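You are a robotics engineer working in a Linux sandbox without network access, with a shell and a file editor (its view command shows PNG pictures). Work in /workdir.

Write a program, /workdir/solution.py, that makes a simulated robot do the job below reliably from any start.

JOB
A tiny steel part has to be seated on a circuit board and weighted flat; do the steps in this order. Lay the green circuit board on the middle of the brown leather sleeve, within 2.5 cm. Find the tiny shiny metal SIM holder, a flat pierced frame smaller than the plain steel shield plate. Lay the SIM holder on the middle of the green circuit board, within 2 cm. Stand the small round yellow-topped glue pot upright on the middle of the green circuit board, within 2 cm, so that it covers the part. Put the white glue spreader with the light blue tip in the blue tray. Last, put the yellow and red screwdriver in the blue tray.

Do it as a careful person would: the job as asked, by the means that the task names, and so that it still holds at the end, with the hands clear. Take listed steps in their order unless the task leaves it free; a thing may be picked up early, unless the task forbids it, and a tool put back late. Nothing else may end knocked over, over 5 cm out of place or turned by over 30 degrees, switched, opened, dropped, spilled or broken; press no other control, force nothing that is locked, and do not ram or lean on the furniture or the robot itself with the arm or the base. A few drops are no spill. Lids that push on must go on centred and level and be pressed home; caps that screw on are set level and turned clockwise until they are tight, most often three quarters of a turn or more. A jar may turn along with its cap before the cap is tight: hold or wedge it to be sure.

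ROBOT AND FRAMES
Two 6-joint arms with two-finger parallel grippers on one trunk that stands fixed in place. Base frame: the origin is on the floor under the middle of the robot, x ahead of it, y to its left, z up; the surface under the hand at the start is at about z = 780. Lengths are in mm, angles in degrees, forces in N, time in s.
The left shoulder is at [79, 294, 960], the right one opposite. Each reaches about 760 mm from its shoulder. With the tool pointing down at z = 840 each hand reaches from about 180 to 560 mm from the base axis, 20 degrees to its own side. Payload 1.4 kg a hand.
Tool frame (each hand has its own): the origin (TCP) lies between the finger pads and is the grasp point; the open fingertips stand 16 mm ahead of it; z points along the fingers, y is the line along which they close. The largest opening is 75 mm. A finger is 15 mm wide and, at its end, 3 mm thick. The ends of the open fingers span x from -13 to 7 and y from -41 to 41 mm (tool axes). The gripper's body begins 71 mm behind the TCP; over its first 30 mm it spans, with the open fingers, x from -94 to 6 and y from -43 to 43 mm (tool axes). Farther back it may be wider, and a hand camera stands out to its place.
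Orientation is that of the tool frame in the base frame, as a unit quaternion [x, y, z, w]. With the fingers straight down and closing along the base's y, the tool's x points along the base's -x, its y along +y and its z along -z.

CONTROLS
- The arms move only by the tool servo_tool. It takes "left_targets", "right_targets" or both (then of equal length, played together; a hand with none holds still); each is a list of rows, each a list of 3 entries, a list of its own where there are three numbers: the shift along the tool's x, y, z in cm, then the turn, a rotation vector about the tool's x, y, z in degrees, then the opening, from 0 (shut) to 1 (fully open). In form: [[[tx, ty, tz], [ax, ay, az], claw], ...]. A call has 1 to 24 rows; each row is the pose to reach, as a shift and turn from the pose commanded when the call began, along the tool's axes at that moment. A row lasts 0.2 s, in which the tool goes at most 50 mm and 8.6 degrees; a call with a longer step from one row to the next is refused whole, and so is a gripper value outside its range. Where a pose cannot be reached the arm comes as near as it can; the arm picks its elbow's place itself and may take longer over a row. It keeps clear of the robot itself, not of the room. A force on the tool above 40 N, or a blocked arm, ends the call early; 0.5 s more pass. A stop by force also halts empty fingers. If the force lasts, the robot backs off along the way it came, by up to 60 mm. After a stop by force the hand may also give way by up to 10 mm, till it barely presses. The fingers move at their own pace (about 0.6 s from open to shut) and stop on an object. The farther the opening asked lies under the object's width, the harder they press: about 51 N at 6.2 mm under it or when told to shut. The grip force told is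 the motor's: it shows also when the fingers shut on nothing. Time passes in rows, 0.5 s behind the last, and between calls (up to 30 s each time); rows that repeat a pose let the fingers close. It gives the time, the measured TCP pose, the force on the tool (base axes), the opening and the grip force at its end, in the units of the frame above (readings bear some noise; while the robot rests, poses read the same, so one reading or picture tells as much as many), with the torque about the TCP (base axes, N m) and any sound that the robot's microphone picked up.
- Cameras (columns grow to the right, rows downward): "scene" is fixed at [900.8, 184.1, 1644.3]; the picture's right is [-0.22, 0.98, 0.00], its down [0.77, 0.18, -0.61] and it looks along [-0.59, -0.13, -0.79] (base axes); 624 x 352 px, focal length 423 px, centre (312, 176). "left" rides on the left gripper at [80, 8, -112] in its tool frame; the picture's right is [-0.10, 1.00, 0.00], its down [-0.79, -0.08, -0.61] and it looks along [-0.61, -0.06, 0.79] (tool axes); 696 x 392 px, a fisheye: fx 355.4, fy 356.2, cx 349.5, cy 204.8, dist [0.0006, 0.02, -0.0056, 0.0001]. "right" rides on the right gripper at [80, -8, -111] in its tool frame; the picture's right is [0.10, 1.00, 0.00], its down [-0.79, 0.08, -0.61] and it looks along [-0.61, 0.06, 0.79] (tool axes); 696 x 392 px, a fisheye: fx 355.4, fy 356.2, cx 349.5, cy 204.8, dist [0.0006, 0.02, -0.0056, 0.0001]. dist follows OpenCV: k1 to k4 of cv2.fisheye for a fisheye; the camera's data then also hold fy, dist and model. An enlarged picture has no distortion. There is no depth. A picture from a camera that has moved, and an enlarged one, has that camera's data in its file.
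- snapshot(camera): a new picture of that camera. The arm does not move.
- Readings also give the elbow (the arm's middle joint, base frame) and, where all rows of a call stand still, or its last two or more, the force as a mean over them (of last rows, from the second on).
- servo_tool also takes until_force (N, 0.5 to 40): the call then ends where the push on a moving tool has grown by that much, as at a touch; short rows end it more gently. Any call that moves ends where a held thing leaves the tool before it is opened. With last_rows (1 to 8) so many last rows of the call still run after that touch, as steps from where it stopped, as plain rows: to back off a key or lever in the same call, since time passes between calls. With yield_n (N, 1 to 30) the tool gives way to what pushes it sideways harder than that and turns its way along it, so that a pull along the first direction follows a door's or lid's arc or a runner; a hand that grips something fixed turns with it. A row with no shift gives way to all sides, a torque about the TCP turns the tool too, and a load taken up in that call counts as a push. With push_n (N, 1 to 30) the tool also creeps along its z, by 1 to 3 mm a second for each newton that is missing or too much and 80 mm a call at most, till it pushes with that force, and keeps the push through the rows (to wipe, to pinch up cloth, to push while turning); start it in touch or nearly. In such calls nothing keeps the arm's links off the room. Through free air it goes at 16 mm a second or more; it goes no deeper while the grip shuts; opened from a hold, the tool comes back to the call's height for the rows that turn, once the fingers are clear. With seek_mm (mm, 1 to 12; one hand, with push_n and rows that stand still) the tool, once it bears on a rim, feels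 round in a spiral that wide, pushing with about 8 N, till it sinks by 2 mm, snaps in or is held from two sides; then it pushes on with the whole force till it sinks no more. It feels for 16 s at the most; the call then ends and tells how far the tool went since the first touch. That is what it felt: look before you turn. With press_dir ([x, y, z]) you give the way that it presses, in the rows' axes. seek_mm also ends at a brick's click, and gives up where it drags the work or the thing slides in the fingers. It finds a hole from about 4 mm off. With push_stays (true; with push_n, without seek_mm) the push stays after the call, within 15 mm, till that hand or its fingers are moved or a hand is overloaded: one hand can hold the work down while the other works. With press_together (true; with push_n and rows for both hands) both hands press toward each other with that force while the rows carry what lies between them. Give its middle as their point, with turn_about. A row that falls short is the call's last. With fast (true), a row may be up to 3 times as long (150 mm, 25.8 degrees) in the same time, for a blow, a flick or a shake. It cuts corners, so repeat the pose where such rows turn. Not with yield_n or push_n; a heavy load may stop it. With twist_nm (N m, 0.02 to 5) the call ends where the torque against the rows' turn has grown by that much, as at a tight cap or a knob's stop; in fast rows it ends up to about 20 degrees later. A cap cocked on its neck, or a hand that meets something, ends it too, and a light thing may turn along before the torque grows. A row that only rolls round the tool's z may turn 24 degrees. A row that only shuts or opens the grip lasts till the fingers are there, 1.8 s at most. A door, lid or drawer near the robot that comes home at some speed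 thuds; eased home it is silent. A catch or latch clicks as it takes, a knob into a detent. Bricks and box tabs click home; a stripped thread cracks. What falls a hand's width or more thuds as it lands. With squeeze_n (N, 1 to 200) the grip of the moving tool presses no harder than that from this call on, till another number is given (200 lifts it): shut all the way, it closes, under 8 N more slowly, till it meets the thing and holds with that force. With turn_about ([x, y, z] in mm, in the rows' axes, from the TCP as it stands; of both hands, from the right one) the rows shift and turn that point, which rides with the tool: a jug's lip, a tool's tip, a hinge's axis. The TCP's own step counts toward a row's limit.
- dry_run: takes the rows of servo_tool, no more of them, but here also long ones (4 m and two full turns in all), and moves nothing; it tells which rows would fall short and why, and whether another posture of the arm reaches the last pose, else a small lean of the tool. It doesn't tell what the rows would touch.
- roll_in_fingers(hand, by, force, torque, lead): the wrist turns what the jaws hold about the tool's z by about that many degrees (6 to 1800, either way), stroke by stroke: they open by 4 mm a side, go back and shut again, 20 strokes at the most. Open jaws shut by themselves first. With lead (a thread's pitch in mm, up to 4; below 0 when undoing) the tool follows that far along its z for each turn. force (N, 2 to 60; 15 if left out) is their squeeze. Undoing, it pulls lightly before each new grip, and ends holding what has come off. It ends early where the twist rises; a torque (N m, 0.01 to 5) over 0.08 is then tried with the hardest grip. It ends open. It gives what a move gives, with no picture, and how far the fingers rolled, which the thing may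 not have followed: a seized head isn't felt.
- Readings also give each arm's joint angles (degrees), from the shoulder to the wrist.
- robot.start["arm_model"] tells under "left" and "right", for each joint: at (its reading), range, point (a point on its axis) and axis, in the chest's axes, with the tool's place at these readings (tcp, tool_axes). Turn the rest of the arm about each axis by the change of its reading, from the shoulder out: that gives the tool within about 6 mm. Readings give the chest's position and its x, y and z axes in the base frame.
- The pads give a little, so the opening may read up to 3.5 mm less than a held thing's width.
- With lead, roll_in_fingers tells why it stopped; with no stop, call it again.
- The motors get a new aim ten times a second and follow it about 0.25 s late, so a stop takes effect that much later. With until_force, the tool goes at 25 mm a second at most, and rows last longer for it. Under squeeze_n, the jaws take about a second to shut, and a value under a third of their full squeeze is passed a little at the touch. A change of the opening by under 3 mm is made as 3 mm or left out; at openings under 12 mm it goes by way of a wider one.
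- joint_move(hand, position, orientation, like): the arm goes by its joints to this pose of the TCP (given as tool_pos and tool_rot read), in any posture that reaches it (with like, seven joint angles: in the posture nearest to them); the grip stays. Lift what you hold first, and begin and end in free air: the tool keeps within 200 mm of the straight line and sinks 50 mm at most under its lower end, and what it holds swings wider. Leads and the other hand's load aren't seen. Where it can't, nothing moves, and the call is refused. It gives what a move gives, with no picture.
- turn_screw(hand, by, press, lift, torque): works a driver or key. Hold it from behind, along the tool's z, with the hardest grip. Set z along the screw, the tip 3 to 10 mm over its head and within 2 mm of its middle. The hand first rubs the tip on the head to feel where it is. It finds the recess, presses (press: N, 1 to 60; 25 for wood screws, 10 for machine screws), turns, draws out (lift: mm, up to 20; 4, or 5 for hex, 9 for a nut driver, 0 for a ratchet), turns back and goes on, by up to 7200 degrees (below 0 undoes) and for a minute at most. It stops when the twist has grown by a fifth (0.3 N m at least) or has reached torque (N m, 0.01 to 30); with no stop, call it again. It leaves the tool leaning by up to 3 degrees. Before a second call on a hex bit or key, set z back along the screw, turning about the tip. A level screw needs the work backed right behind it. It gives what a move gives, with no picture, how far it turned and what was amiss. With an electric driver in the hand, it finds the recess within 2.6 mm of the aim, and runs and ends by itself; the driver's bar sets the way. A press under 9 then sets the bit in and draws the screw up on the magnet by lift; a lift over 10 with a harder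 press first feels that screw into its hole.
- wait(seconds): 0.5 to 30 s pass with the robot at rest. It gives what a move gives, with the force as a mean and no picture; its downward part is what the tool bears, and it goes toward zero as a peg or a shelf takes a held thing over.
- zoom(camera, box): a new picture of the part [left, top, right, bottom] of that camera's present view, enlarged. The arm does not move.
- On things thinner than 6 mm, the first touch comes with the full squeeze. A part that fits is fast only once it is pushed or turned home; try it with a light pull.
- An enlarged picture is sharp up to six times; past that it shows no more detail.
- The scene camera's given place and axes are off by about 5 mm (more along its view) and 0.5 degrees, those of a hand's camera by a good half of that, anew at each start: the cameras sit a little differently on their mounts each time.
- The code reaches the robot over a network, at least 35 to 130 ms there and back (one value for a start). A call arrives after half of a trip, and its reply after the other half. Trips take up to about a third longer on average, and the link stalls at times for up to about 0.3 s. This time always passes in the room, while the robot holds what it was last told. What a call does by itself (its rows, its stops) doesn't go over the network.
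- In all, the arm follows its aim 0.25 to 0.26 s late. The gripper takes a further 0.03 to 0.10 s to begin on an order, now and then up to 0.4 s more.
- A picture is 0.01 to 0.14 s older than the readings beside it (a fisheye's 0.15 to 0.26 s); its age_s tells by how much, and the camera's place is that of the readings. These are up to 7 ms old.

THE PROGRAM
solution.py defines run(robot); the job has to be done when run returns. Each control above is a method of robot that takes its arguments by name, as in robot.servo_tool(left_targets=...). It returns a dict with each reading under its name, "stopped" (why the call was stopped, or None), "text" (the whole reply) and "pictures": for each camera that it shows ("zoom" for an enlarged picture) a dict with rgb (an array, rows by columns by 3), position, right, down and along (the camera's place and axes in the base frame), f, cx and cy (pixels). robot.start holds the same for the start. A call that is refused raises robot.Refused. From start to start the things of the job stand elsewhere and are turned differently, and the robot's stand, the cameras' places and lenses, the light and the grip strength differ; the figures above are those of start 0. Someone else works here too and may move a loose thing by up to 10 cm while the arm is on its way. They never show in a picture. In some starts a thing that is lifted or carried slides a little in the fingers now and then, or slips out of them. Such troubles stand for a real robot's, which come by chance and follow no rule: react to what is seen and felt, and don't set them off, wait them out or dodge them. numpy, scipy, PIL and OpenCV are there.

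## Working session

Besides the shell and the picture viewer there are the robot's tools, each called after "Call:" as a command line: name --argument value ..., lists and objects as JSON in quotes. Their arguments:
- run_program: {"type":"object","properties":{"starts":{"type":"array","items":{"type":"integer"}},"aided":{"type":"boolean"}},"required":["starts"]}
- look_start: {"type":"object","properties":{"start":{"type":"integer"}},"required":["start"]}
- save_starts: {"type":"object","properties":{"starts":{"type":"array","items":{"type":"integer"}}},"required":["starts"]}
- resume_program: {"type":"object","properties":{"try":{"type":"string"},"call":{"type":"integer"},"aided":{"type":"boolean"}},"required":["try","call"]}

Start 0 reads:
time: 0.0
left_tool_pos: [341.8, 197.0, 976.5]
left_tool_rot: [0.0, 1.0, 0.004, -0.002]
left_contact_force: [0.5, 0.2, -0.8]
left_wrist_torque: [0.01, -0.01, -0.02]
left_grip_width: 75.0
left_grip_force: 0.1
left_joint angles: [17.7, 15.7, 0.0, 87.6, 77.2, 90.4, 17.8]
left_elbow: [146.9, 272.1, 1214.0]
right_tool_pos: [264.1, -70.7, 975.9]
right_tool_rot: [-0.002, 1.0, -0.001, 0.002]
right_contact_force: [-0.3, -0.5, 0.2]
right_wrist_torque: [0.0, -0.01, 0.01]
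right_grip_width: 75.0
right_grip_force: 0.0
right_joint angles: [42.9, 14.3, 0.0, 89.2, 76.3, 90.2, 42.7]
right_elbow: [123.0, -242.1, 1216.0]
chest position: [-0.0, -0.2, 960.1]
chest axes: [[1.0, -0.0002, 0.0], [0.0002, 1.0, 0.0], [0.0, 0.0, 1.0]]
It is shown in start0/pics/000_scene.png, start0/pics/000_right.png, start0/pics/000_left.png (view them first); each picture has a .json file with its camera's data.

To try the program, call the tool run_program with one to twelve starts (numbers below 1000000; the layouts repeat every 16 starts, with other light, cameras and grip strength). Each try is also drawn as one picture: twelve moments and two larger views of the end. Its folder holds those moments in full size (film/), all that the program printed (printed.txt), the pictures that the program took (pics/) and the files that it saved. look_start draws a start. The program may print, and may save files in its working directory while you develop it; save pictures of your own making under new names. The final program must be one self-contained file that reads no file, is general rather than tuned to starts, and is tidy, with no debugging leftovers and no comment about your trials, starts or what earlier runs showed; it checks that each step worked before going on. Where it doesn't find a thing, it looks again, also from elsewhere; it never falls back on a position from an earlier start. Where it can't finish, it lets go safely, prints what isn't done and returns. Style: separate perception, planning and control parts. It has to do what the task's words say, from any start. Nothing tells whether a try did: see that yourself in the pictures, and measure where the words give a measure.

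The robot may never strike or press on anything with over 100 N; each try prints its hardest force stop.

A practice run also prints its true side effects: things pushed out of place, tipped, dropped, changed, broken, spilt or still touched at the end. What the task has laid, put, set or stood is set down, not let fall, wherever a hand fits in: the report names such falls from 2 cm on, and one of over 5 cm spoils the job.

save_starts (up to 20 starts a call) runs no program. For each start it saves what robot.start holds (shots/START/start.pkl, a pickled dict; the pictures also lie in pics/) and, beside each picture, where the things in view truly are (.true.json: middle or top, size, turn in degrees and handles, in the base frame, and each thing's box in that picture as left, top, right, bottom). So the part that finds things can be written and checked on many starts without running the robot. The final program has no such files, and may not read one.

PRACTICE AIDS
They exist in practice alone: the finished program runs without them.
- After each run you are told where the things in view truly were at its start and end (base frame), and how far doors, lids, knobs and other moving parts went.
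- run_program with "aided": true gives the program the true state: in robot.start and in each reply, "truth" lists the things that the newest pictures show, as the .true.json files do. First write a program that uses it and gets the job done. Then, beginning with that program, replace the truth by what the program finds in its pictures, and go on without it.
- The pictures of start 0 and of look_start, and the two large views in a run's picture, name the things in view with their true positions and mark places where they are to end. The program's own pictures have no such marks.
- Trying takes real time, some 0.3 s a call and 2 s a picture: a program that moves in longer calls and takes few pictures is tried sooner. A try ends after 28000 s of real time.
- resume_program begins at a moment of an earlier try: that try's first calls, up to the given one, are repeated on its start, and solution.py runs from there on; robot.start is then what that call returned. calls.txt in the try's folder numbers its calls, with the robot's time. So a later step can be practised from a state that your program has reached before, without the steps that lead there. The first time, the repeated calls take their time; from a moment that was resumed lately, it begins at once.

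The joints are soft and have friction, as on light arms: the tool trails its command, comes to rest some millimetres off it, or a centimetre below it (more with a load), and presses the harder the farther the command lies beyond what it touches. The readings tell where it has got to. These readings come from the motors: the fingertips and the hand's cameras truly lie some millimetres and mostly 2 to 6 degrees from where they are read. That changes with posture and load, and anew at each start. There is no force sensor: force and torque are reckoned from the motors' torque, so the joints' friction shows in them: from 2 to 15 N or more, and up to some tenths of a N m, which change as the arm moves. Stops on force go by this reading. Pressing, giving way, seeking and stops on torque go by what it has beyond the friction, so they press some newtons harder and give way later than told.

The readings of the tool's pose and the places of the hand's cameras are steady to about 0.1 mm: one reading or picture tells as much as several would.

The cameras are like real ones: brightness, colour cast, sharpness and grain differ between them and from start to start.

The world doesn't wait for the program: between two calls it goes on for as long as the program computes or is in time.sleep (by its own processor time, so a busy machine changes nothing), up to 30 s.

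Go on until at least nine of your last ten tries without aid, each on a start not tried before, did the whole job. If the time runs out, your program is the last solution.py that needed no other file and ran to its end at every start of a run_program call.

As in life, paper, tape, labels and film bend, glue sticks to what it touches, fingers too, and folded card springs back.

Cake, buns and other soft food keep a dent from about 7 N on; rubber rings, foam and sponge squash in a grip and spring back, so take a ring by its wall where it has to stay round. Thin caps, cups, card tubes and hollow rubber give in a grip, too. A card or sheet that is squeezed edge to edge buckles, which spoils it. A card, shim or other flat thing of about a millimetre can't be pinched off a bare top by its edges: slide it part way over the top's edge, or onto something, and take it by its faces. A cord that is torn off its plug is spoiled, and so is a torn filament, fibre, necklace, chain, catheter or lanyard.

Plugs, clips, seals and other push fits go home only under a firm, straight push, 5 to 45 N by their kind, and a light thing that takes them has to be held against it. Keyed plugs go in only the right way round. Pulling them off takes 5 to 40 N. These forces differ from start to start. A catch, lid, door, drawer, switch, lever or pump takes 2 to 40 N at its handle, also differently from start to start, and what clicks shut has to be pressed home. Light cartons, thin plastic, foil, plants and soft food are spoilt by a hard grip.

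```bash
cd /workdir; ls -laR . | head -50; cat start0/pics/*.json; nproc; free -g; python3 -c "import numpy, scipy, cv2, PIL; print(numpy.__version__, scipy.__version__, cv2.__version__, PIL.__version__)"; pip list 2>/dev/null
```

```text
.:
total 16
drwxr-xr-x  4 agent agent 4096 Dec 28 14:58 .
drwxr-xr-x 22 root  root  4096 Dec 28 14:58 ..
drwxr-xr-x  2 agent agent 4096 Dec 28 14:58 pics
drwxr-xr-x  3 agent agent 4096 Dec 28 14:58 start0

./pics:
total 8
drwxr-xr-x 2 agent agent 4096 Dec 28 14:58 .
drwxr-xr-x 4 agent agent 4096 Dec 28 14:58 ..

./start0:
total 12
drwxr-xr-x 3 agent agent 4096 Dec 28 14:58 .
drwxr-xr-x 4 agent agent 4096 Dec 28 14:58 ..
drwxr-xr-x 2 agent agent 4096 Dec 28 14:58 pics

./start0/pics:
total 1256
drwxr-xr-x 2 agent agent   4096 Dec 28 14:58 .
drwxr-xr-x 3 agent agent   4096 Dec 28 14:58 ..
-rw-r--r-- 1 agent agent    270 Jan  1  1970 000_left.json
-rw-r--r-- 1 agent agent 430366 Jan  1  1970 000_left.png
-rw-r--r-- 1 agent agent    271 Jan  1  1970 000_right.json
-rw-r--r-- 1 agent agent 433700 Jan  1  1970 000_right.png
-rw-r--r-- 1 agent agent    195 Jan  1  1970 000_scene.json
-rw-r--r-- 1 agent agent 393870 Jan  1  1970 000_scene.png
{"position": [262.0, 203.2, 1087.5], "right": [0.0964, 0.9953, 0.0094], "down": [0.7889, -0.0822, 0.6091], "along": [0.607, -0.0513, -0.7931], "f": 355.4, "cx": 349.5, "cy": 204.8, "fy": 356.2, "dist": [0.0006, 0.02, -0.0056, 0.0001], "model": "fisheye", "age_s": 0.232}{"position": [182.8, -77.8, 1086.5], "right": [-0.1009, 0.9949, -0.0022], "down": [0.7835, 0.0809, 0.6161], "along": [0.6132, 0.0604, -0.7877], "f": 355.4, "cx": 349.5, "cy": 204.8, "fy": 356.2, "dist": [0.0006, 0.02, -0.0056, 0.0001], "model": "fisheye", "age_s": 0.172}{"position": [900.8, 184.1, 1644.3], "right": [-0.222, 0.9751, 0.0], "down":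 [0.7744, 0.1763, -0.6076], "along": [-0.5924, -0.1349, -0.7943], "f": 423.2, "cx": 312.0, "cy": 176.0, "age_s": 0.019}2
               total        used        free      shared  buff/cache   available
Mem:               3           0           3           0           0           3
Swap:              0           0           0
2.3.5 1.16.1 4.12.0 12.3.0
```

View /workdir/start0/pics/000_scene.png

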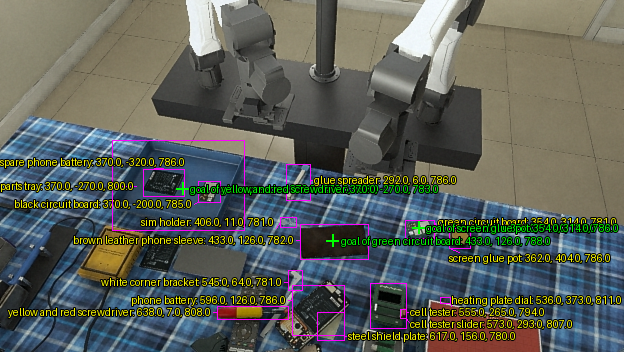

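View /workdir/start0/pics/000_right.png

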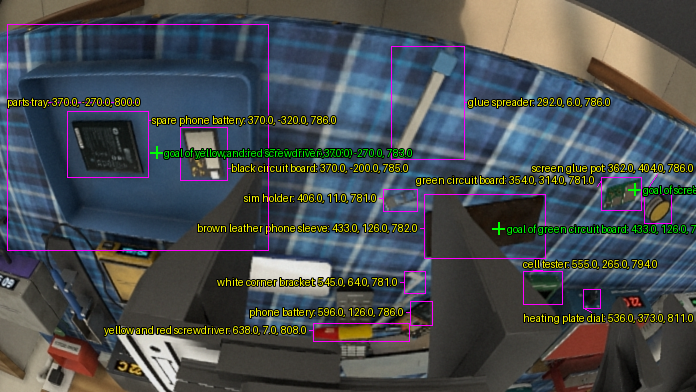

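View /workdir/start0/pics/000_left.png

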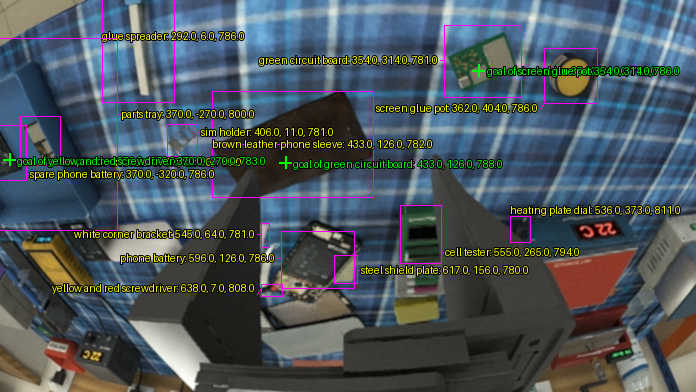

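Call:
save_starts --starts '[0,1,2,3,4,5,6,7,8,9,10,11,12,13,14,15]'

```text
shots/0: start.pkl, pics/000_scene.true.json, pics/000_right.true.json, pics/000_left.true.json
shots/1: start.pkl, pics/000_scene.true.json, pics/000_right.true.json, pics/000_left.true.json
shots/2: start.pkl, pics/000_scene.true.json, pics/000_right.true.json, pics/000_left.true.json
shots/3: start.pkl, pics/000_scene.true.json, pics/000_right.true.json, pics/000_left.true.json
shots/4: start.pkl, pics/000_scene.true.json, pics/000_right.true.json, pics/000_left.true.json
shots/5: start.pkl, pics/000_scene.true.json, pics/000_right.true.json, pics/000_left.true.json
shots/6: start.pkl, pics/000_scene.true.json, pics/000_right.true.json, pics/000_left.true.json
shots/7: start.pkl, pics/000_scene.true.json, pics/000_right.true.json, pics/000_left.true.json
shots/8: start.pkl, pics/000_scene.true.json, pics/000_right.true.json, pics/000_left.true.json
shots/9: start.pkl, pics/000_scene.true.json, pics/000_right.true.json, pics/000_left.true.json
shots/10: start.pkl, pics/000_scene.true.json, pics/000_right.true.json, pics/000_left.true.json
shots/11: start.pkl, pics/000_scene.true.json, pics/000_right.true.json, pics/000_left.true.json
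shots/12: start.pkl, pics/000_scene.true.json, pics/000_right.true.json, pics/000_left.true.json
shots/13: start.pkl, pics/000_scene.true.json, pics/000_right.true.json, pics/000_left.true.json
shots/14: start.pkl, pics/000_scene.true.json, pics/000_right.true.json, pics/000_left.true.json
shots/15: start.pkl, pics/000_scene.true.json, pics/000_right.true.json, pics/000_left.true.json
```

```bash
cd /workdir; ls -R shots/0; cat shots/0/pics/000_scene.true.json; echo; python3 -c "
import pickle
d=pickle.load(open('shots/0/start.pkl','rb'))
for k,v in d.items():
    if k=='pictures':
        for c,p in v.items(): print(c,{a:(b.shape if a=='rgb' else b) for a,b in p.items()})
    else: print(k,':',v)
"
```

```text
shots/0:
pics
start.pkl

shots/0/pics:
000_left.json
000_left.png
000_left.true.json
000_right.json
000_right.png
000_right.true.json
000_scene.json
000_scene.png
000_scene.true.json
{"time_s": 0.0, "things": [{"name": "green circuit board", "centre": [354.0, 314.0, 781.0], "size": [58.0, 38.0, 3.0], "yaw": -65.0, "tilt": 0, "foot_top_z": [780.0, 783.0], "box": [405, 220, 434, 238]}, {"name": "brown leather phone sleeve", "centre": [433.0, 126.0, 782.0], "size": [150.0, 78.0, 5.0], "yaw": 107.0, "tilt": 0, "foot_top_z": [780.0, 785.0], "box": [300, 224, 368, 259]}, {"name": "sim holder", "centre": [406.0, 11.0, 781.0], "size": [20.0, 34.0, 2.0], "yaw": 30.0, "tilt": 0, "foot_top_z": [780.0, 782.0], "box": [280, 217, 296, 227]}, {"name": "screen glue pot", "centre": [362.0, 404.0, 786.0], "size": [42.0, 42.0, 13.0], "yaw": -6.0, "tilt": 0, "foot_top_z": [780.0, 793.0], "box": [449, 228, 470, 248]}, {"name": "glue spreader", "centre": [292.0, 6.0, 786.0], "size": [108.0, 18.0, 13.0], "yaw": 168.0, "tilt": 0, "foot_top_z": [780.0, 793.0], "box": [286, 164, 310, 200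]}, {"name": "parts tray", "top": [370.0, -270.0, 783.0], "size": [188.0, 248.0], "yaw": 0.0}, {"name": "yellow and red screwdriver", "centre": [638.0, 7.0, 808.0], "size": [148.0, 21.0, 21.0], "yaw": -75.0, "tilt": 0, "foot_top_z": [797.0, 818.0], "box": [217, 306, 288, 319]}, {"name": "black circuit board", "centre": [370.0, -200.0, 785.0], "size": [58.0, 38.0, 3.0], "yaw": 5.0, "tilt": 0, "foot_top_z": [784.0, 787.0], "box": [198, 181, 220, 202]}, {"name": "cell tester", "centre": [555.0, 265.0, 794.0], "size": [64.0, 80.0, 28.0], "yaw": -90.0, "tilt": 0, "foot_top_z": [780.0, 808.0], "box": [370, 283, 406, 328]}, {"name": "parts tray", "centre": [370.0, -270.0, 800.0], "size": [200.0, 260.0, 40.0], "yaw": 0.0, "tilt": 0, "foot_top_z": [780.0, 820.0], "box": [112, 140, 244, 230]}, {"name": "cell tester slider", "centre": [573.0, 293.0, 807.0], "handles": [[573.0, 294.0, 814.0]], "moves": "slides", "axis": [0.0, -1.0, 0.0], "now": -0.0, "shut_open": [0.0, 4.0], "box": [400, 309, 406, 318]}, {"name": "white corner bracket", "centre": [545.0, 64.0, 781.0], "size": [27.0, 46.0, 1.0], "yaw": -90.0, "tilt": 0, "foot_top_z": [780.0, 781.0], "box": [288, 270, 302, 290]}, {"name": "heating plate dial", "centre": [536.0, 373.0, 811.0], "handles": [[533.0, 373.0, 811.0]], "moves": "turns", "axis": [1.0, 0.0, 0.0], "pivot": [545.0, 373.0, 811.0], "now": 0.0, "shut_open": [0.0, 270.0], "box": [440, 297, 450, 303]}, {"name": "phone battery", "centre": [596.0, 126.0, 786.0], "size": [66.0, 83.0, 4.0], "yaw": -125.0, "tilt": 1, "foot_top_z": [782.0, 789.0], "box": [292, 285, 344, 335]}, {"name": "spare phone battery", "centre": [370.0, -320.0, 786.0], "size": [66.0, 83.0, 4.0], "yaw": 2.0, "tilt": 0, "foot_top_z": [784.0, 788.0], "box": [143, 169, 184, 196]}, {"name": "steel shield plate",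 "centre": [617.0, 156.0, 780.0], "size": [46.0, 60.0, 1.0], "yaw": -90.0, "tilt": 0, "foot_top_z": [780.0, 781.0], "box": [317, 312, 344, 340]}]}
stopped : None
text : time: 0.0
left_tool_pos: [341.8, 197.0, 976.5]
left_tool_rot: [0.0, 1.0, 0.004, -0.002]
left_contact_force: [0.5, 0.2, -0.8]
left_wrist_torque: [0.01, -0.01, -0.02]
left_grip_width: 75.0
left_grip_force: 0.1
left_joint angles: [17.7, 15.7, 0.0, 87.6, 77.2, 90.4, 17.8]
left_elbow: [146.9, 272.1, 1214.0]
right_tool_pos: [264.1, -70.7, 975.9]
right_tool_rot: [-0.002, 1.0, -0.001, 0.002]
right_contact_force: [-0.3, -0.5, 0.2]
right_wrist_torque: [0.0, -0.01, 0.01]
right_grip_width: 75.0
right_grip_force: 0.0
right_joint angles: [42.9, 14.3, 0.0, 89.2, 76.3, 90.2, 42.7]
right_elbow: [123.0, -242.1, 1216.0]
chest position: [-0.0, -0.2, 960.1]
chest axes: [[1.0, -0.0002, 0.0], [0.0002, 1.0, 0.0], [0.0, 0.0, 1.0]]
time : 0.0
left_tool_pos : [341.8, 197.0, 976.5]
left_tool_rot : [0.0, 1.0, 0.004, -0.002]
left_contact_force : [0.5, 0.2, -0.8]
left_wrist_torque : [0.01, -0.01, -0.02]
left_grip_width : 75.0
left_grip_force : 0.1
left_joint angles : [17.7, 15.7, 0.0, 87.6, 77.2, 90.4, 17.8]
left_elbow : [146.9, 272.1, 1214.0]
right_tool_pos : [264.1, -70.7, 975.9]
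right_tool_rot : [-0.002, 1.0, -0.001, 0.002]
right_contact_force : [-0.3, -0.5, 0.2]
right_wrist_torque : [0.0, -0.01, 0.01]
right_grip_width : 75.0
right_grip_force : 0.0
right_joint angles : [42.9, 14.3, 0.0, 89.2, 76.3, 90.2, 42.7]
right_elbow : [123.0, -242.1, 1216.0]
chest position : [-0.0, -0.2, 960.1]
chest axes : [[1.0, -0.0002, 0.0], [0.0002, 1.0, 0.0], [0.0, 0.0, 1.0]]
scene {'position': array([ 900.8,  184.1, 1644.3]), 'right': array([-0.222 ,  0.9751,  0.    ]), 'down': array([ 0.7744,  0.1763, -0.6076]), 'along': array([-0.5924, -0.1349, -0.7943]), 'f': 423.2, 'cx': 312.0, 'cy': 176.0, 'age_s': 0.019, 'rgb': (352, 624, 3)}
right {'position': array([ 182.8,  -77.8, 1086.5]), 'right': array([-0.1009,  0.9949, -0.0022]), 'down': array([0.7835, 0.0809, 0.6161]), 'along': array([ 0.6132,  0.0604, -0.7877]), 'f': 355.4, 'cx': 349.5, 'cy': 204.8, 'fy': 356.2, 'dist': array([ 0.0006,  0.02  , -0.0056,  0.0001]), 'model': 'fisheye', 'age_s': 0.172, 'rgb': (392, 696, 3)}
left {'position': array([ 262. ,  203.2, 1087.5]), 'right': array([0.0964, 0.9953, 0.0094]), 'down': array([ 0.7889, -0.0822,  0.6091]), 'along': array([ 0.607 , -0.0513, -0.7931]), 'f': 355.4, 'cx': 349.5, 'cy': 204.8, 'fy': 356.2, 'dist': array([ 0.0006,  0.02  , -0.0056,  0.0001]), 'model': 'fisheye', 'age_s': 0.232, 'rgb': (392, 696, 3)}
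arm_model : {'left': {'at': [17.73, 15.67, 0.0, 87.56, 77.19, 90.44, 17.79], 'range': [[-148.0, 173.0], [-88.0, 118.0], [0.0, 0.0], [2.0, 175.0], [-88.0, 88.0], [2.0, 178.0], [-118.0, 118.0]], 'point': [[60.0, 300.0, -40.9], [79.0, 293.9, 0.0], [79.0, 293.9, 0.0], [147.0, 272.2, 254.2], [387.2, 195.3, 256.5], [424.3, 183.5, 182.2], [386.5, 195.9, 147.2]], 'axis': [[0.0, 0.0, -1.0], [0.3046, 0.9525, 0.0], [0.0, 0.0, 0.0], [0.3046, 0.9525, 0.0], [0.3046, 0.9525, 0.0], [0.9525, -0.3046, -0.0074], [0.0048, -0.0095, 0.9999]], 'slides': [False, False, False, False, False, False, False], 'tcp': [341.9, 197.1, 16.4], 'tool_axes': [[-1.0, -0.001, 0.0048], [-0.001, 1.0, 0.0095], [-0.0048, 0.0095, -0.9999]]}, 'right': {'at': [42.87, 14.35, 0.0, 89.23, 76.34, 90.23, 42.7], 'range': [[-148.0, 173.0], [-88.0, 118.0], [0.0, 0.0], [2.0, 175.0], [-88.0, 88.0], [2.0, 178.0], [-118.0, 118.0]], 'point': [[60.0, -300.0, -40.9], [74.6, -286.4, 0.0], [74.6, -286.4, 0.0], [122.6, -241.9, 255.8], [307.4, -70.2, 256.6], [336.5, -43.3, 182.6], [307.7, -70.3, 147.3]], 'axis': [[0.0, 0.0, 1.0], [-0.6804, 0.7329, 0.0], [0.0, 0.0, 0.0], [-0.6804, 0.7329, 0.0], [-0.6804, 0.7329, 0.0], [-0.7329, -0.6804, -0.0014], [0.0038, -0.0021, -1.0]], 'slides': [False, False, False, False, False, False, False], 'tcp': [264.2, -70.7, 16.1], 'tool_axes': [[-1.0, -0.003, -0.0038], [-0.003, 1.0, -0.0021], [0.0038, -0.0021, -1.0]]}}
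```

```bash
cd /workdir; mkdir -p dev out; cat > dev/summ.py <<'E'
import json,pickle,glob
import numpy as np
from PIL import Image
names=["green circuit board","brown leather phone sleeve","sim holder","screen glue pot","glue spreader","parts tray","yellow and red screwdriver"]
for s in range(16):
    d=pickle.load(open(f'shots/{s}/start.pkl','rb'))
    print('==',s,d['left_tool_pos'],d['right_tool_pos'],d['chest position'],d['pictures']['scene']['position'],d['pictures']['scene']['f'],d['pictures']['scene']['rgb'].shape)
    T={}
    for c in ['scene','left','right']:
        for t in json.load(open(f'shots/{s}/pics/000_{c}.true.json'))['things']:
            if 'centre' in t: T.setdefault(t['name'],t)
    for n,t in T.items():
        print('  ',('*' if n in names else ' '),n,t['centre'],t.get('size'),t.get('yaw'),t.get('tilt'),t.get('foot_top_z'))
for k in range(4):
    im=Image.new('RGB',(624*2*1,352*2))
    for j in range(4):
        d=pickle.load(open(f'shots/{k*4+j}/start.pkl','rb'))
        im.paste(Image.fromarray(d['pictures']['scene']['rgb']),((j%2)*624,(j//2)*352))
    im.resize((1872,1056),Image.LANCZOS).save(f'out/sc{k}.png')
E
python3 dev/summ.py | grep -E '^==|\*'
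```

```text
== 0 [341.8, 197.0, 976.5] [264.1, -70.7, 975.9] [-0.0, -0.2, 960.1] [ 900.8  184.1 1644.3] 423.2 (352, 624, 3)
   * green circuit board [354.0, 314.0, 781.0] [58.0, 38.0, 3.0] -65.0 0 [780.0, 783.0]
   * brown leather phone sleeve [433.0, 126.0, 782.0] [150.0, 78.0, 5.0] 107.0 0 [780.0, 785.0]
   * sim holder [406.0, 11.0, 781.0] [20.0, 34.0, 2.0] 30.0 0 [780.0, 782.0]
   * screen glue pot [362.0, 404.0, 786.0] [42.0, 42.0, 13.0] -6.0 0 [780.0, 793.0]
   * glue spreader [292.0, 6.0, 786.0] [108.0, 18.0, 13.0] 168.0 0 [780.0, 793.0]
   * yellow and red screwdriver [638.0, 7.0, 808.0] [148.0, 21.0, 21.0] -75.0 0 [797.0, 818.0]
   * parts tray [370.0, -270.0, 800.0] [200.0, 260.0, 40.0] 0.0 0 [780.0, 820.0]
== 1 [221.1, 502.6, 1004.4] [261.6, -73.4, 1011.6] [0.2, 0.1, 960.2] [ 864.9  331.4 1712.1] 459.3 (352, 624, 3)
   * green circuit board [466.0, 322.0, 781.0] [58.0, 38.0, 3.0] 158.0 0 [780.0, 783.0]
   * brown leather phone sleeve [386.0, 213.0, 782.0] [150.0, 78.0, 5.0] 18.0 0 [780.0, 785.0]
   * sim holder [367.0, 87.0, 781.0] [20.0, 34.0, 2.0] -174.0 0 [780.0, 782.0]
   * screen glue pot [441.0, 401.0, 786.0] [42.0, 42.0, 13.0] -42.0 0 [780.0, 793.0]
   * glue spreader [320.0, -48.0, 786.0] [108.0, 18.0, 13.0] 60.0 0 [780.0, 793.0]
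   * yellow and red screwdriver [688.0, 7.0, 808.0] [148.0, 21.0, 21.0] -75.0 0 [797.0, 818.0]
   * parts tray [420.0, -270.0, 800.0] [200.0, 260.0, 40.0] 0.0 0 [780.0, 820.0]
== 2 [297.5, 152.3, 976.5] [262.5, -76.1, 976.1] [0.2, 0.0, 959.9] [ 866.4 -444.5 1583.1] 361.0 (352, 624, 3)
   * green circuit board [358.0, 336.0, 781.0] [58.0, 38.0, 3.0] 102.0 0 [780.0, 783.0]
   * brown leather phone sleeve [457.0, 106.0, 782.0] [150.0, 78.0, 5.0] 92.0 0 [780.0, 785.0]
   * sim holder [384.0, 22.0, 781.0] [20.0, 34.0, 2.0] -68.0 0 [780.0, 782.0]
   * screen glue pot [476.0, 294.0, 786.0] [42.0, 42.0, 13.0] -123.0 0 [780.0, 793.0]
   * glue spreader [399.0, -53.0, 786.0] [108.0, 18.0, 13.0] -32.0 0 [780.0, 793.0]
   * yellow and red screwdriver [688.0, 7.0, 808.0] [148.0, 21.0, 21.0] -75.0 0 [797.0, 818.0]
   * parts tray [420.0, -270.0, 800.0] [200.0, 260.0, 40.0] 0.0 0 [780.0, 820.0]
== 3 [238.8, 493.2, 973.5] [267.3, -51.2, 977.4] [0.1, -0.2, 959.8] [1013.9 -191.8 1609.6] 401.5 (352, 624, 3)
   * green circuit board [441.0, 351.0, 781.0] [58.0, 38.0, 3.0] -77.0 0 [780.0, 783.0]
   * brown leather phone sleeve [443.0, 179.0, 782.0] [150.0, 78.0, 5.0] -166.0 0 [780.0, 785.0]
   * sim holder [493.0, -30.0, 781.0] [20.0, 34.0, 2.0] -179.0 0 [780.0, 782.0]
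   * screen glue pot [328.0, 278.0, 786.0] [42.0, 42.0, 13.0] 121.0 0 [780.0, 793.0]
   * glue spreader [354.0, -41.0, 786.0] [108.0, 18.0, 13.0] -80.0 0 [780.0, 793.0]
   * yellow and red screwdriver [688.0, 7.0, 808.0] [148.0, 21.0, 21.0] -75.0 0 [797.0, 818.0]
   * parts tray [420.0, -270.0, 800.0] [200.0, 260.0, 40.0] 0.0 0 [780.0, 820.0]
== 4 [231.5, 494.7, 974.5] [317.3, -101.3, 976.7] [0.1, -0.0, 960.1] [ 562.3  821.7 1422.9] 478.4 (352, 624, 3)
   * green circuit board [495.0, 324.0, 781.0] [58.0, 38.0, 3.0] -123.0 0 [780.0, 783.0]
   * brown leather phone sleeve [458.0, 184.0, 782.0] [150.0, 78.0, 5.0] 31.0 0 [780.0, 785.0]
   * sim holder [462.0, 80.0, 781.0] [20.0, 34.0, 2.0] -100.0 0 [780.0, 782.0]
   * screen glue pot [315.0, 190.0, 786.0] [42.0, 42.0, 13.0] -131.0 0 [780.0, 793.0]
   * glue spreader [341.0, -41.0, 786.0] [108.0, 18.0, 13.0] 170.0 0 [780.0, 793.0]
   * yellow and red screwdriver [688.0, 57.0, 808.0] [148.0, 21.0, 21.0] -75.0 0 [797.0, 818.0]
   * parts tray [420.0, -220.0, 800.0] [200.0, 260.0, 40.0] 0.0 0 [780.0, 820.0]
== 5 [222.8, 501.5, 1020.7] [265.4, -67.5, 976.5] [0.1, -0.1, 959.8] [ 989.9 -149.4 1646.8] 391.5 (352, 624, 3)
   * green circuit board [488.0, 354.0, 781.0] [58.0, 38.0, 3.0] -10.0 0 [780.0, 783.0]
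   * brown leather phone sleeve [430.0, 220.0, 782.0] [150.0, 78.0, 5.0] -68.0 0 [780.0, 785.0]
   * sim holder [523.0, 116.0, 781.0] [20.0, 34.0, 2.0] 69.0 0 [780.0, 782.0]
   * screen glue pot [326.0, 351.0, 786.0] [42.0, 42.0, 13.0] -50.0 0 [780.0, 793.0]
   * glue spreader [314.0, -64.0, 786.0] [108.0, 18.0, 13.0] 67.0 0 [780.0, 793.0]
   * yellow and red screwdriver [688.0, 7.0, 808.0] [148.0, 21.0, 21.0] -75.0 0 [797.0, 818.0]
   * parts tray [420.0, -270.0, 800.0] [200.0, 260.0, 40.0] 0.0 0 [780.0, 820.0]
== 6 [336.5, 208.1, 976.2] [270.8, -39.4, 976.8] [-0.0, -0.3, 959.9] [ 987.8  618.  1390.5] 483.6 (352, 624, 3)
   * green circuit board [502.0, 447.0, 781.0] [58.0, 38.0, 3.0] -134.0 0 [780.0, 783.0]
   * brown leather phone sleeve [479.0, 148.0, 782.0] [150.0, 78.0, 5.0] -86.0 0 [780.0, 785.0]
   * sim holder [406.0, 20.0, 781.0] [20.0, 34.0, 2.0] 96.0 0 [780.0, 782.0]
   * screen glue pot [361.0, 242.0, 786.0] [42.0, 42.0, 13.0] 139.0 0 [780.0, 793.0]
   * glue spreader [479.0, -1.0, 786.0] [108.0, 18.0, 13.0] -43.0 0 [780.0, 793.0]
   * yellow and red screwdriver [688.0, 7.0, 808.0] [148.0, 21.0, 21.0] -75.0 0 [797.0, 818.0]
   * parts tray [420.0, -270.0, 800.0] [200.0, 260.0, 40.0] 0.0 0 [780.0, 820.0]
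== 7 [197.9, 529.0, 975.4] [270.8, -30.6, 977.1] [-0.1, 0.1, 960.0] [ 978.  -429.4 1482.1] 395.0 (352, 624, 3)
   * green circuit board [484.0, 428.0, 781.0] [58.0, 38.0, 3.0] 52.0 0 [780.0, 783.0]
   * brown leather phone sleeve [351.0, 297.0, 782.0] [150.0, 78.0, 5.0] 98.0 0 [780.0, 785.0]
   * sim holder [435.0, 9.0, 781.0] [20.0, 34.0, 2.0] -161.0 0 [780.0, 782.0]
   * screen glue pot [348.0, 429.0, 786.0] [42.0, 42.0, 13.0] -27.0 0 [780.0, 793.0]
   * glue spreader [349.0, 109.0, 786.0] [108.0, 18.0, 13.0] -69.0 0 [780.0, 793.0]
   * yellow and red screwdriver [688.0, 57.0, 808.0] [148.0, 21.0, 21.0] -75.0 0 [797.0, 818.0]
   * parts tray [420.0, -220.0, 800.0] [200.0, 260.0, 40.0] 0.0 0 [780.0, 820.0]
== 8 [296.1, 153.4, 976.3] [269.8, -49.0, 976.7] [-0.1, -0.1, 960.0] [1067.9 -168.8 1497.7] 405.7 (352, 624, 3)
   * green circuit board [498.0, 355.0, 781.0] [58.0, 38.0, 3.0] 104.0 0 [780.0, 783.0]
   * brown leather phone sleeve [363.0, 122.0, 782.0] [150.0, 78.0, 5.0] 0.0 0 [780.0, 785.0]
   * sim holder [449.0, -27.0, 781.0] [20.0, 34.0, 2.0] -56.0 0 [780.0, 782.0]
   * screen glue pot [314.0, 228.0, 786.0] [42.0, 42.0, 13.0] 70.0 0 [780.0, 793.0]
   * glue spreader [443.0, 19.0, 786.0] [108.0, 18.0, 13.0] -3.0 0 [780.0, 793.0]
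   * yellow and red screwdriver [688.0, 7.0, 808.0] [148.0, 21.0, 21.0] -75.0 0 [797.0, 818.0]
   * parts tray [420.0, -270.0, 800.0] [200.0, 260.0, 40.0] 0.0 0 [780.0, 820.0]
== 9 [227.1, 503.4, 975.8] [268.2, -54.8, 1001.4] [-0.0, 0.2, 960.1] [ 515.4  786.5 1506.5] 390.6 (352, 624, 3)
   * green circuit board [444.0, 444.0, 781.0] [58.0, 38.0, 3.0] -35.0 0 [780.0, 783.0]
   * brown leather phone sleeve [415.0, 142.0, 782.0] [150.0, 78.0, 5.0] 61.0 0 [780.0, 785.0]
   * sim holder [298.0, 66.0, 781.0] [20.0, 34.0, 2.0] 170.0 0 [780.0, 782.0]
   * screen glue pot [453.0, 287.0, 786.0] [42.0, 42.0, 13.0] -103.0 0 [780.0, 793.0]
   * glue spreader [337.0, -53.0, 786.0] [108.0, 18.0, 13.0] 88.0 0 [780.0, 793.0]
   * yellow and red screwdriver [638.0, 7.0, 808.0] [148.0, 21.0, 21.0] -75.0 0 [797.0, 818.0]
   * parts tray [370.0, -270.0, 800.0] [200.0, 260.0, 40.0] 0.0 0 [780.0, 820.0]
== 10 [257.3, 471.4, 1013.4] [249.5, -107.3, 1028.4] [0.0, -0.2, 959.9] [ 684.8 -615.5 1576.9] 342.7 (352, 624, 3)
   * green circuit board [459.0, 314.0, 781.0] [58.0, 38.0, 3.0] -34.0 0 [780.0, 783.0]
   * brown leather phone sleeve [389.0, 86.0, 782.0] [150.0, 78.0, 5.0] -173.0 0 [780.0, 785.0]
   * sim holder [365.0, -84.0, 781.0] [20.0, 34.0, 2.0] 123.0 0 [780.0, 782.0]
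   * screen glue pot [358.0, 213.0, 786.0] [42.0, 42.0, 13.0] 166.0 0 [780.0, 793.0]
   * glue spreader [403.0, -35.0, 786.0] [108.0, 18.0, 13.0] -4.0 0 [780.0, 793.0]
   * yellow and red screwdriver [638.0, -43.0, 808.0] [148.0, 21.0, 21.0] -75.0 0 [797.0, 818.0]
   * parts tray [370.0, -320.0, 800.0] [200.0, 260.0, 40.0] 0.0 0 [780.0, 820.0]
== 11 [250.1, 109.3, 1025.6] [312.8, -118.4, 976.6] [0.2, 0.1, 959.9] [ 876.5  363.  1532.1] 483.6 (352, 624, 3)
   * green circuit board [406.0, 300.0, 781.0] [58.0, 38.0, 3.0] 176.0 0 [780.0, 783.0]
   * brown leather phone sleeve [499.0, 127.0, 782.0] [150.0, 78.0, 5.0] -82.0 0 [780.0, 785.0]
   * sim holder [518.0, 11.0, 781.0] [20.0, 34.0, 2.0] 90.0 0 [780.0, 782.0]
   * screen glue pot [359.0, 243.0, 786.0] [42.0, 42.0, 13.0] -2.0 0 [780.0, 793.0]
   * glue spreader [318.0, -37.0, 786.0] [108.0, 18.0, 13.0] 108.0 0 [780.0, 793.0]
   * yellow and red screwdriver [688.0, 7.0, 808.0] [148.0, 21.0, 21.0] -75.0 0 [797.0, 818.0]
   * parts tray [420.0, -270.0, 800.0] [200.0, 260.0, 40.0] 0.0 0 [780.0, 820.0]
== 12 [295.3, 156.7, 976.7] [255.6, -91.1, 1011.0] [0.1, -0.1, 959.9] [ 993.2 -353.5 1544.8] 396.8 (352, 624, 3)
   * green circuit board [467.0, 414.0, 781.0] [58.0, 38.0, 3.0] 134.0 0 [780.0, 783.0]
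   * brown leather phone sleeve [507.0, 184.0, 782.0] [150.0, 78.0, 5.0] 37.0 0 [780.0, 785.0]
   * sim holder [532.0, 90.0, 781.0] [20.0, 34.0, 2.0] -2.0 0 [780.0, 782.0]
   * screen glue pot [406.0, 407.0, 786.0] [42.0, 42.0, 13.0] -15.0 0 [780.0, 793.0]
   * glue spreader [448.0, 6.0, 786.0] [108.0, 18.0, 13.0] 68.0 0 [780.0, 793.0]
   * yellow and red screwdriver [738.0, 57.0, 808.0] [148.0, 21.0, 21.0] -75.0 0 [797.0, 818.0]
   * parts tray [470.0, -220.0, 800.0] [200.0, 260.0, 40.0] 0.0 0 [780.0, 820.0]
== 13 [238.1, 495.3, 974.9] [264.2, -70.9, 976.6] [0.2, 0.1, 960.0] [ 571.6 -566.6 1627.4] 338.2 (352, 624, 3)
   * green circuit board [518.0, 293.0, 781.0] [58.0, 38.0, 3.0] -120.0 0 [780.0, 783.0]
   * brown leather phone sleeve [367.0, 117.0, 782.0] [150.0, 78.0, 5.0] -165.0 0 [780.0, 785.0]
   * sim holder [520.0, 118.0, 781.0] [20.0, 34.0, 2.0] -6.0 0 [780.0, 782.0]
   * screen glue pot [336.0, 243.0, 786.0] [42.0, 42.0, 13.0] 65.0 0 [780.0, 793.0]
   * glue spreader [327.0, -15.0, 786.0] [108.0, 18.0, 13.0] 80.0 0 [780.0, 793.0]
   * yellow and red screwdriver [688.0, 7.0, 808.0] [148.0, 21.0, 21.0] -75.0 0 [797.0, 818.0]
   * parts tray [420.0, -270.0, 800.0] [200.0, 260.0, 40.0] 0.0 0 [780.0, 820.0]
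== 14 [253.8, 476.0, 1026.6] [303.0, -137.8, 1004.1] [0.0, 0.1, 960.0] [ 796.5  666.1 1516.5] 412.3 (352, 624, 3)
   * green circuit board [549.0, 370.0, 781.0] [58.0, 38.0, 3.0] -92.0 0 [780.0, 783.0]
   * brown leather phone sleeve [474.0, 38.0, 782.0] [150.0, 78.0, 5.0] -35.0 0 [780.0, 785.0]
   * sim holder [468.0, -76.0, 781.0] [20.0, 34.0, 2.0] 26.0 0 [780.0, 782.0]
   * screen glue pot [350.0, 305.0, 786.0] [42.0, 42.0, 13.0] -87.0 0 [780.0, 793.0]
   * glue spreader [332.0, -40.0, 786.0] [108.0, 18.0, 13.0] -47.0 0 [780.0, 793.0]
   * yellow and red screwdriver [688.0, -43.0, 808.0] [148.0, 21.0, 21.0] -75.0 0 [797.0, 818.0]
   * parts tray [420.0, -320.0, 800.0] [200.0, 260.0, 40.0] 0.0 0 [780.0, 820.0]
== 15 [285.3, 274.0, 975.6] [271.9, -19.3, 1001.3] [-0.1, 0.1, 960.0] [ 914.   242.5 1574.2] 437.3 (352, 624, 3)
   * green circuit board [440.0, 307.0, 781.0] [58.0, 38.0, 3.0] 86.0 0 [780.0, 783.0]
   * brown leather phone sleeve [299.0, 243.0, 782.0] [150.0, 78.0, 5.0] 177.0 0 [780.0, 785.0]
   * sim holder [487.0, 90.0, 781.0] [20.0, 34.0, 2.0] -32.0 0 [780.0, 782.0]
   * screen glue pot [288.0, 351.0, 786.0] [42.0, 42.0, 13.0] 76.0 0 [780.0, 793.0]
   * glue spreader [266.0, 33.0, 786.0] [108.0, 18.0, 13.0] 51.0 0 [780.0, 793.0]
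   * yellow and red screwdriver [638.0, 7.0, 808.0] [148.0, 21.0, 21.0] -75.0 0 [797.0, 818.0]
   * parts tray [370.0, -270.0, 800.0] [200.0, 260.0, 40.0] 0.0 0 [780.0, 820.0]
```

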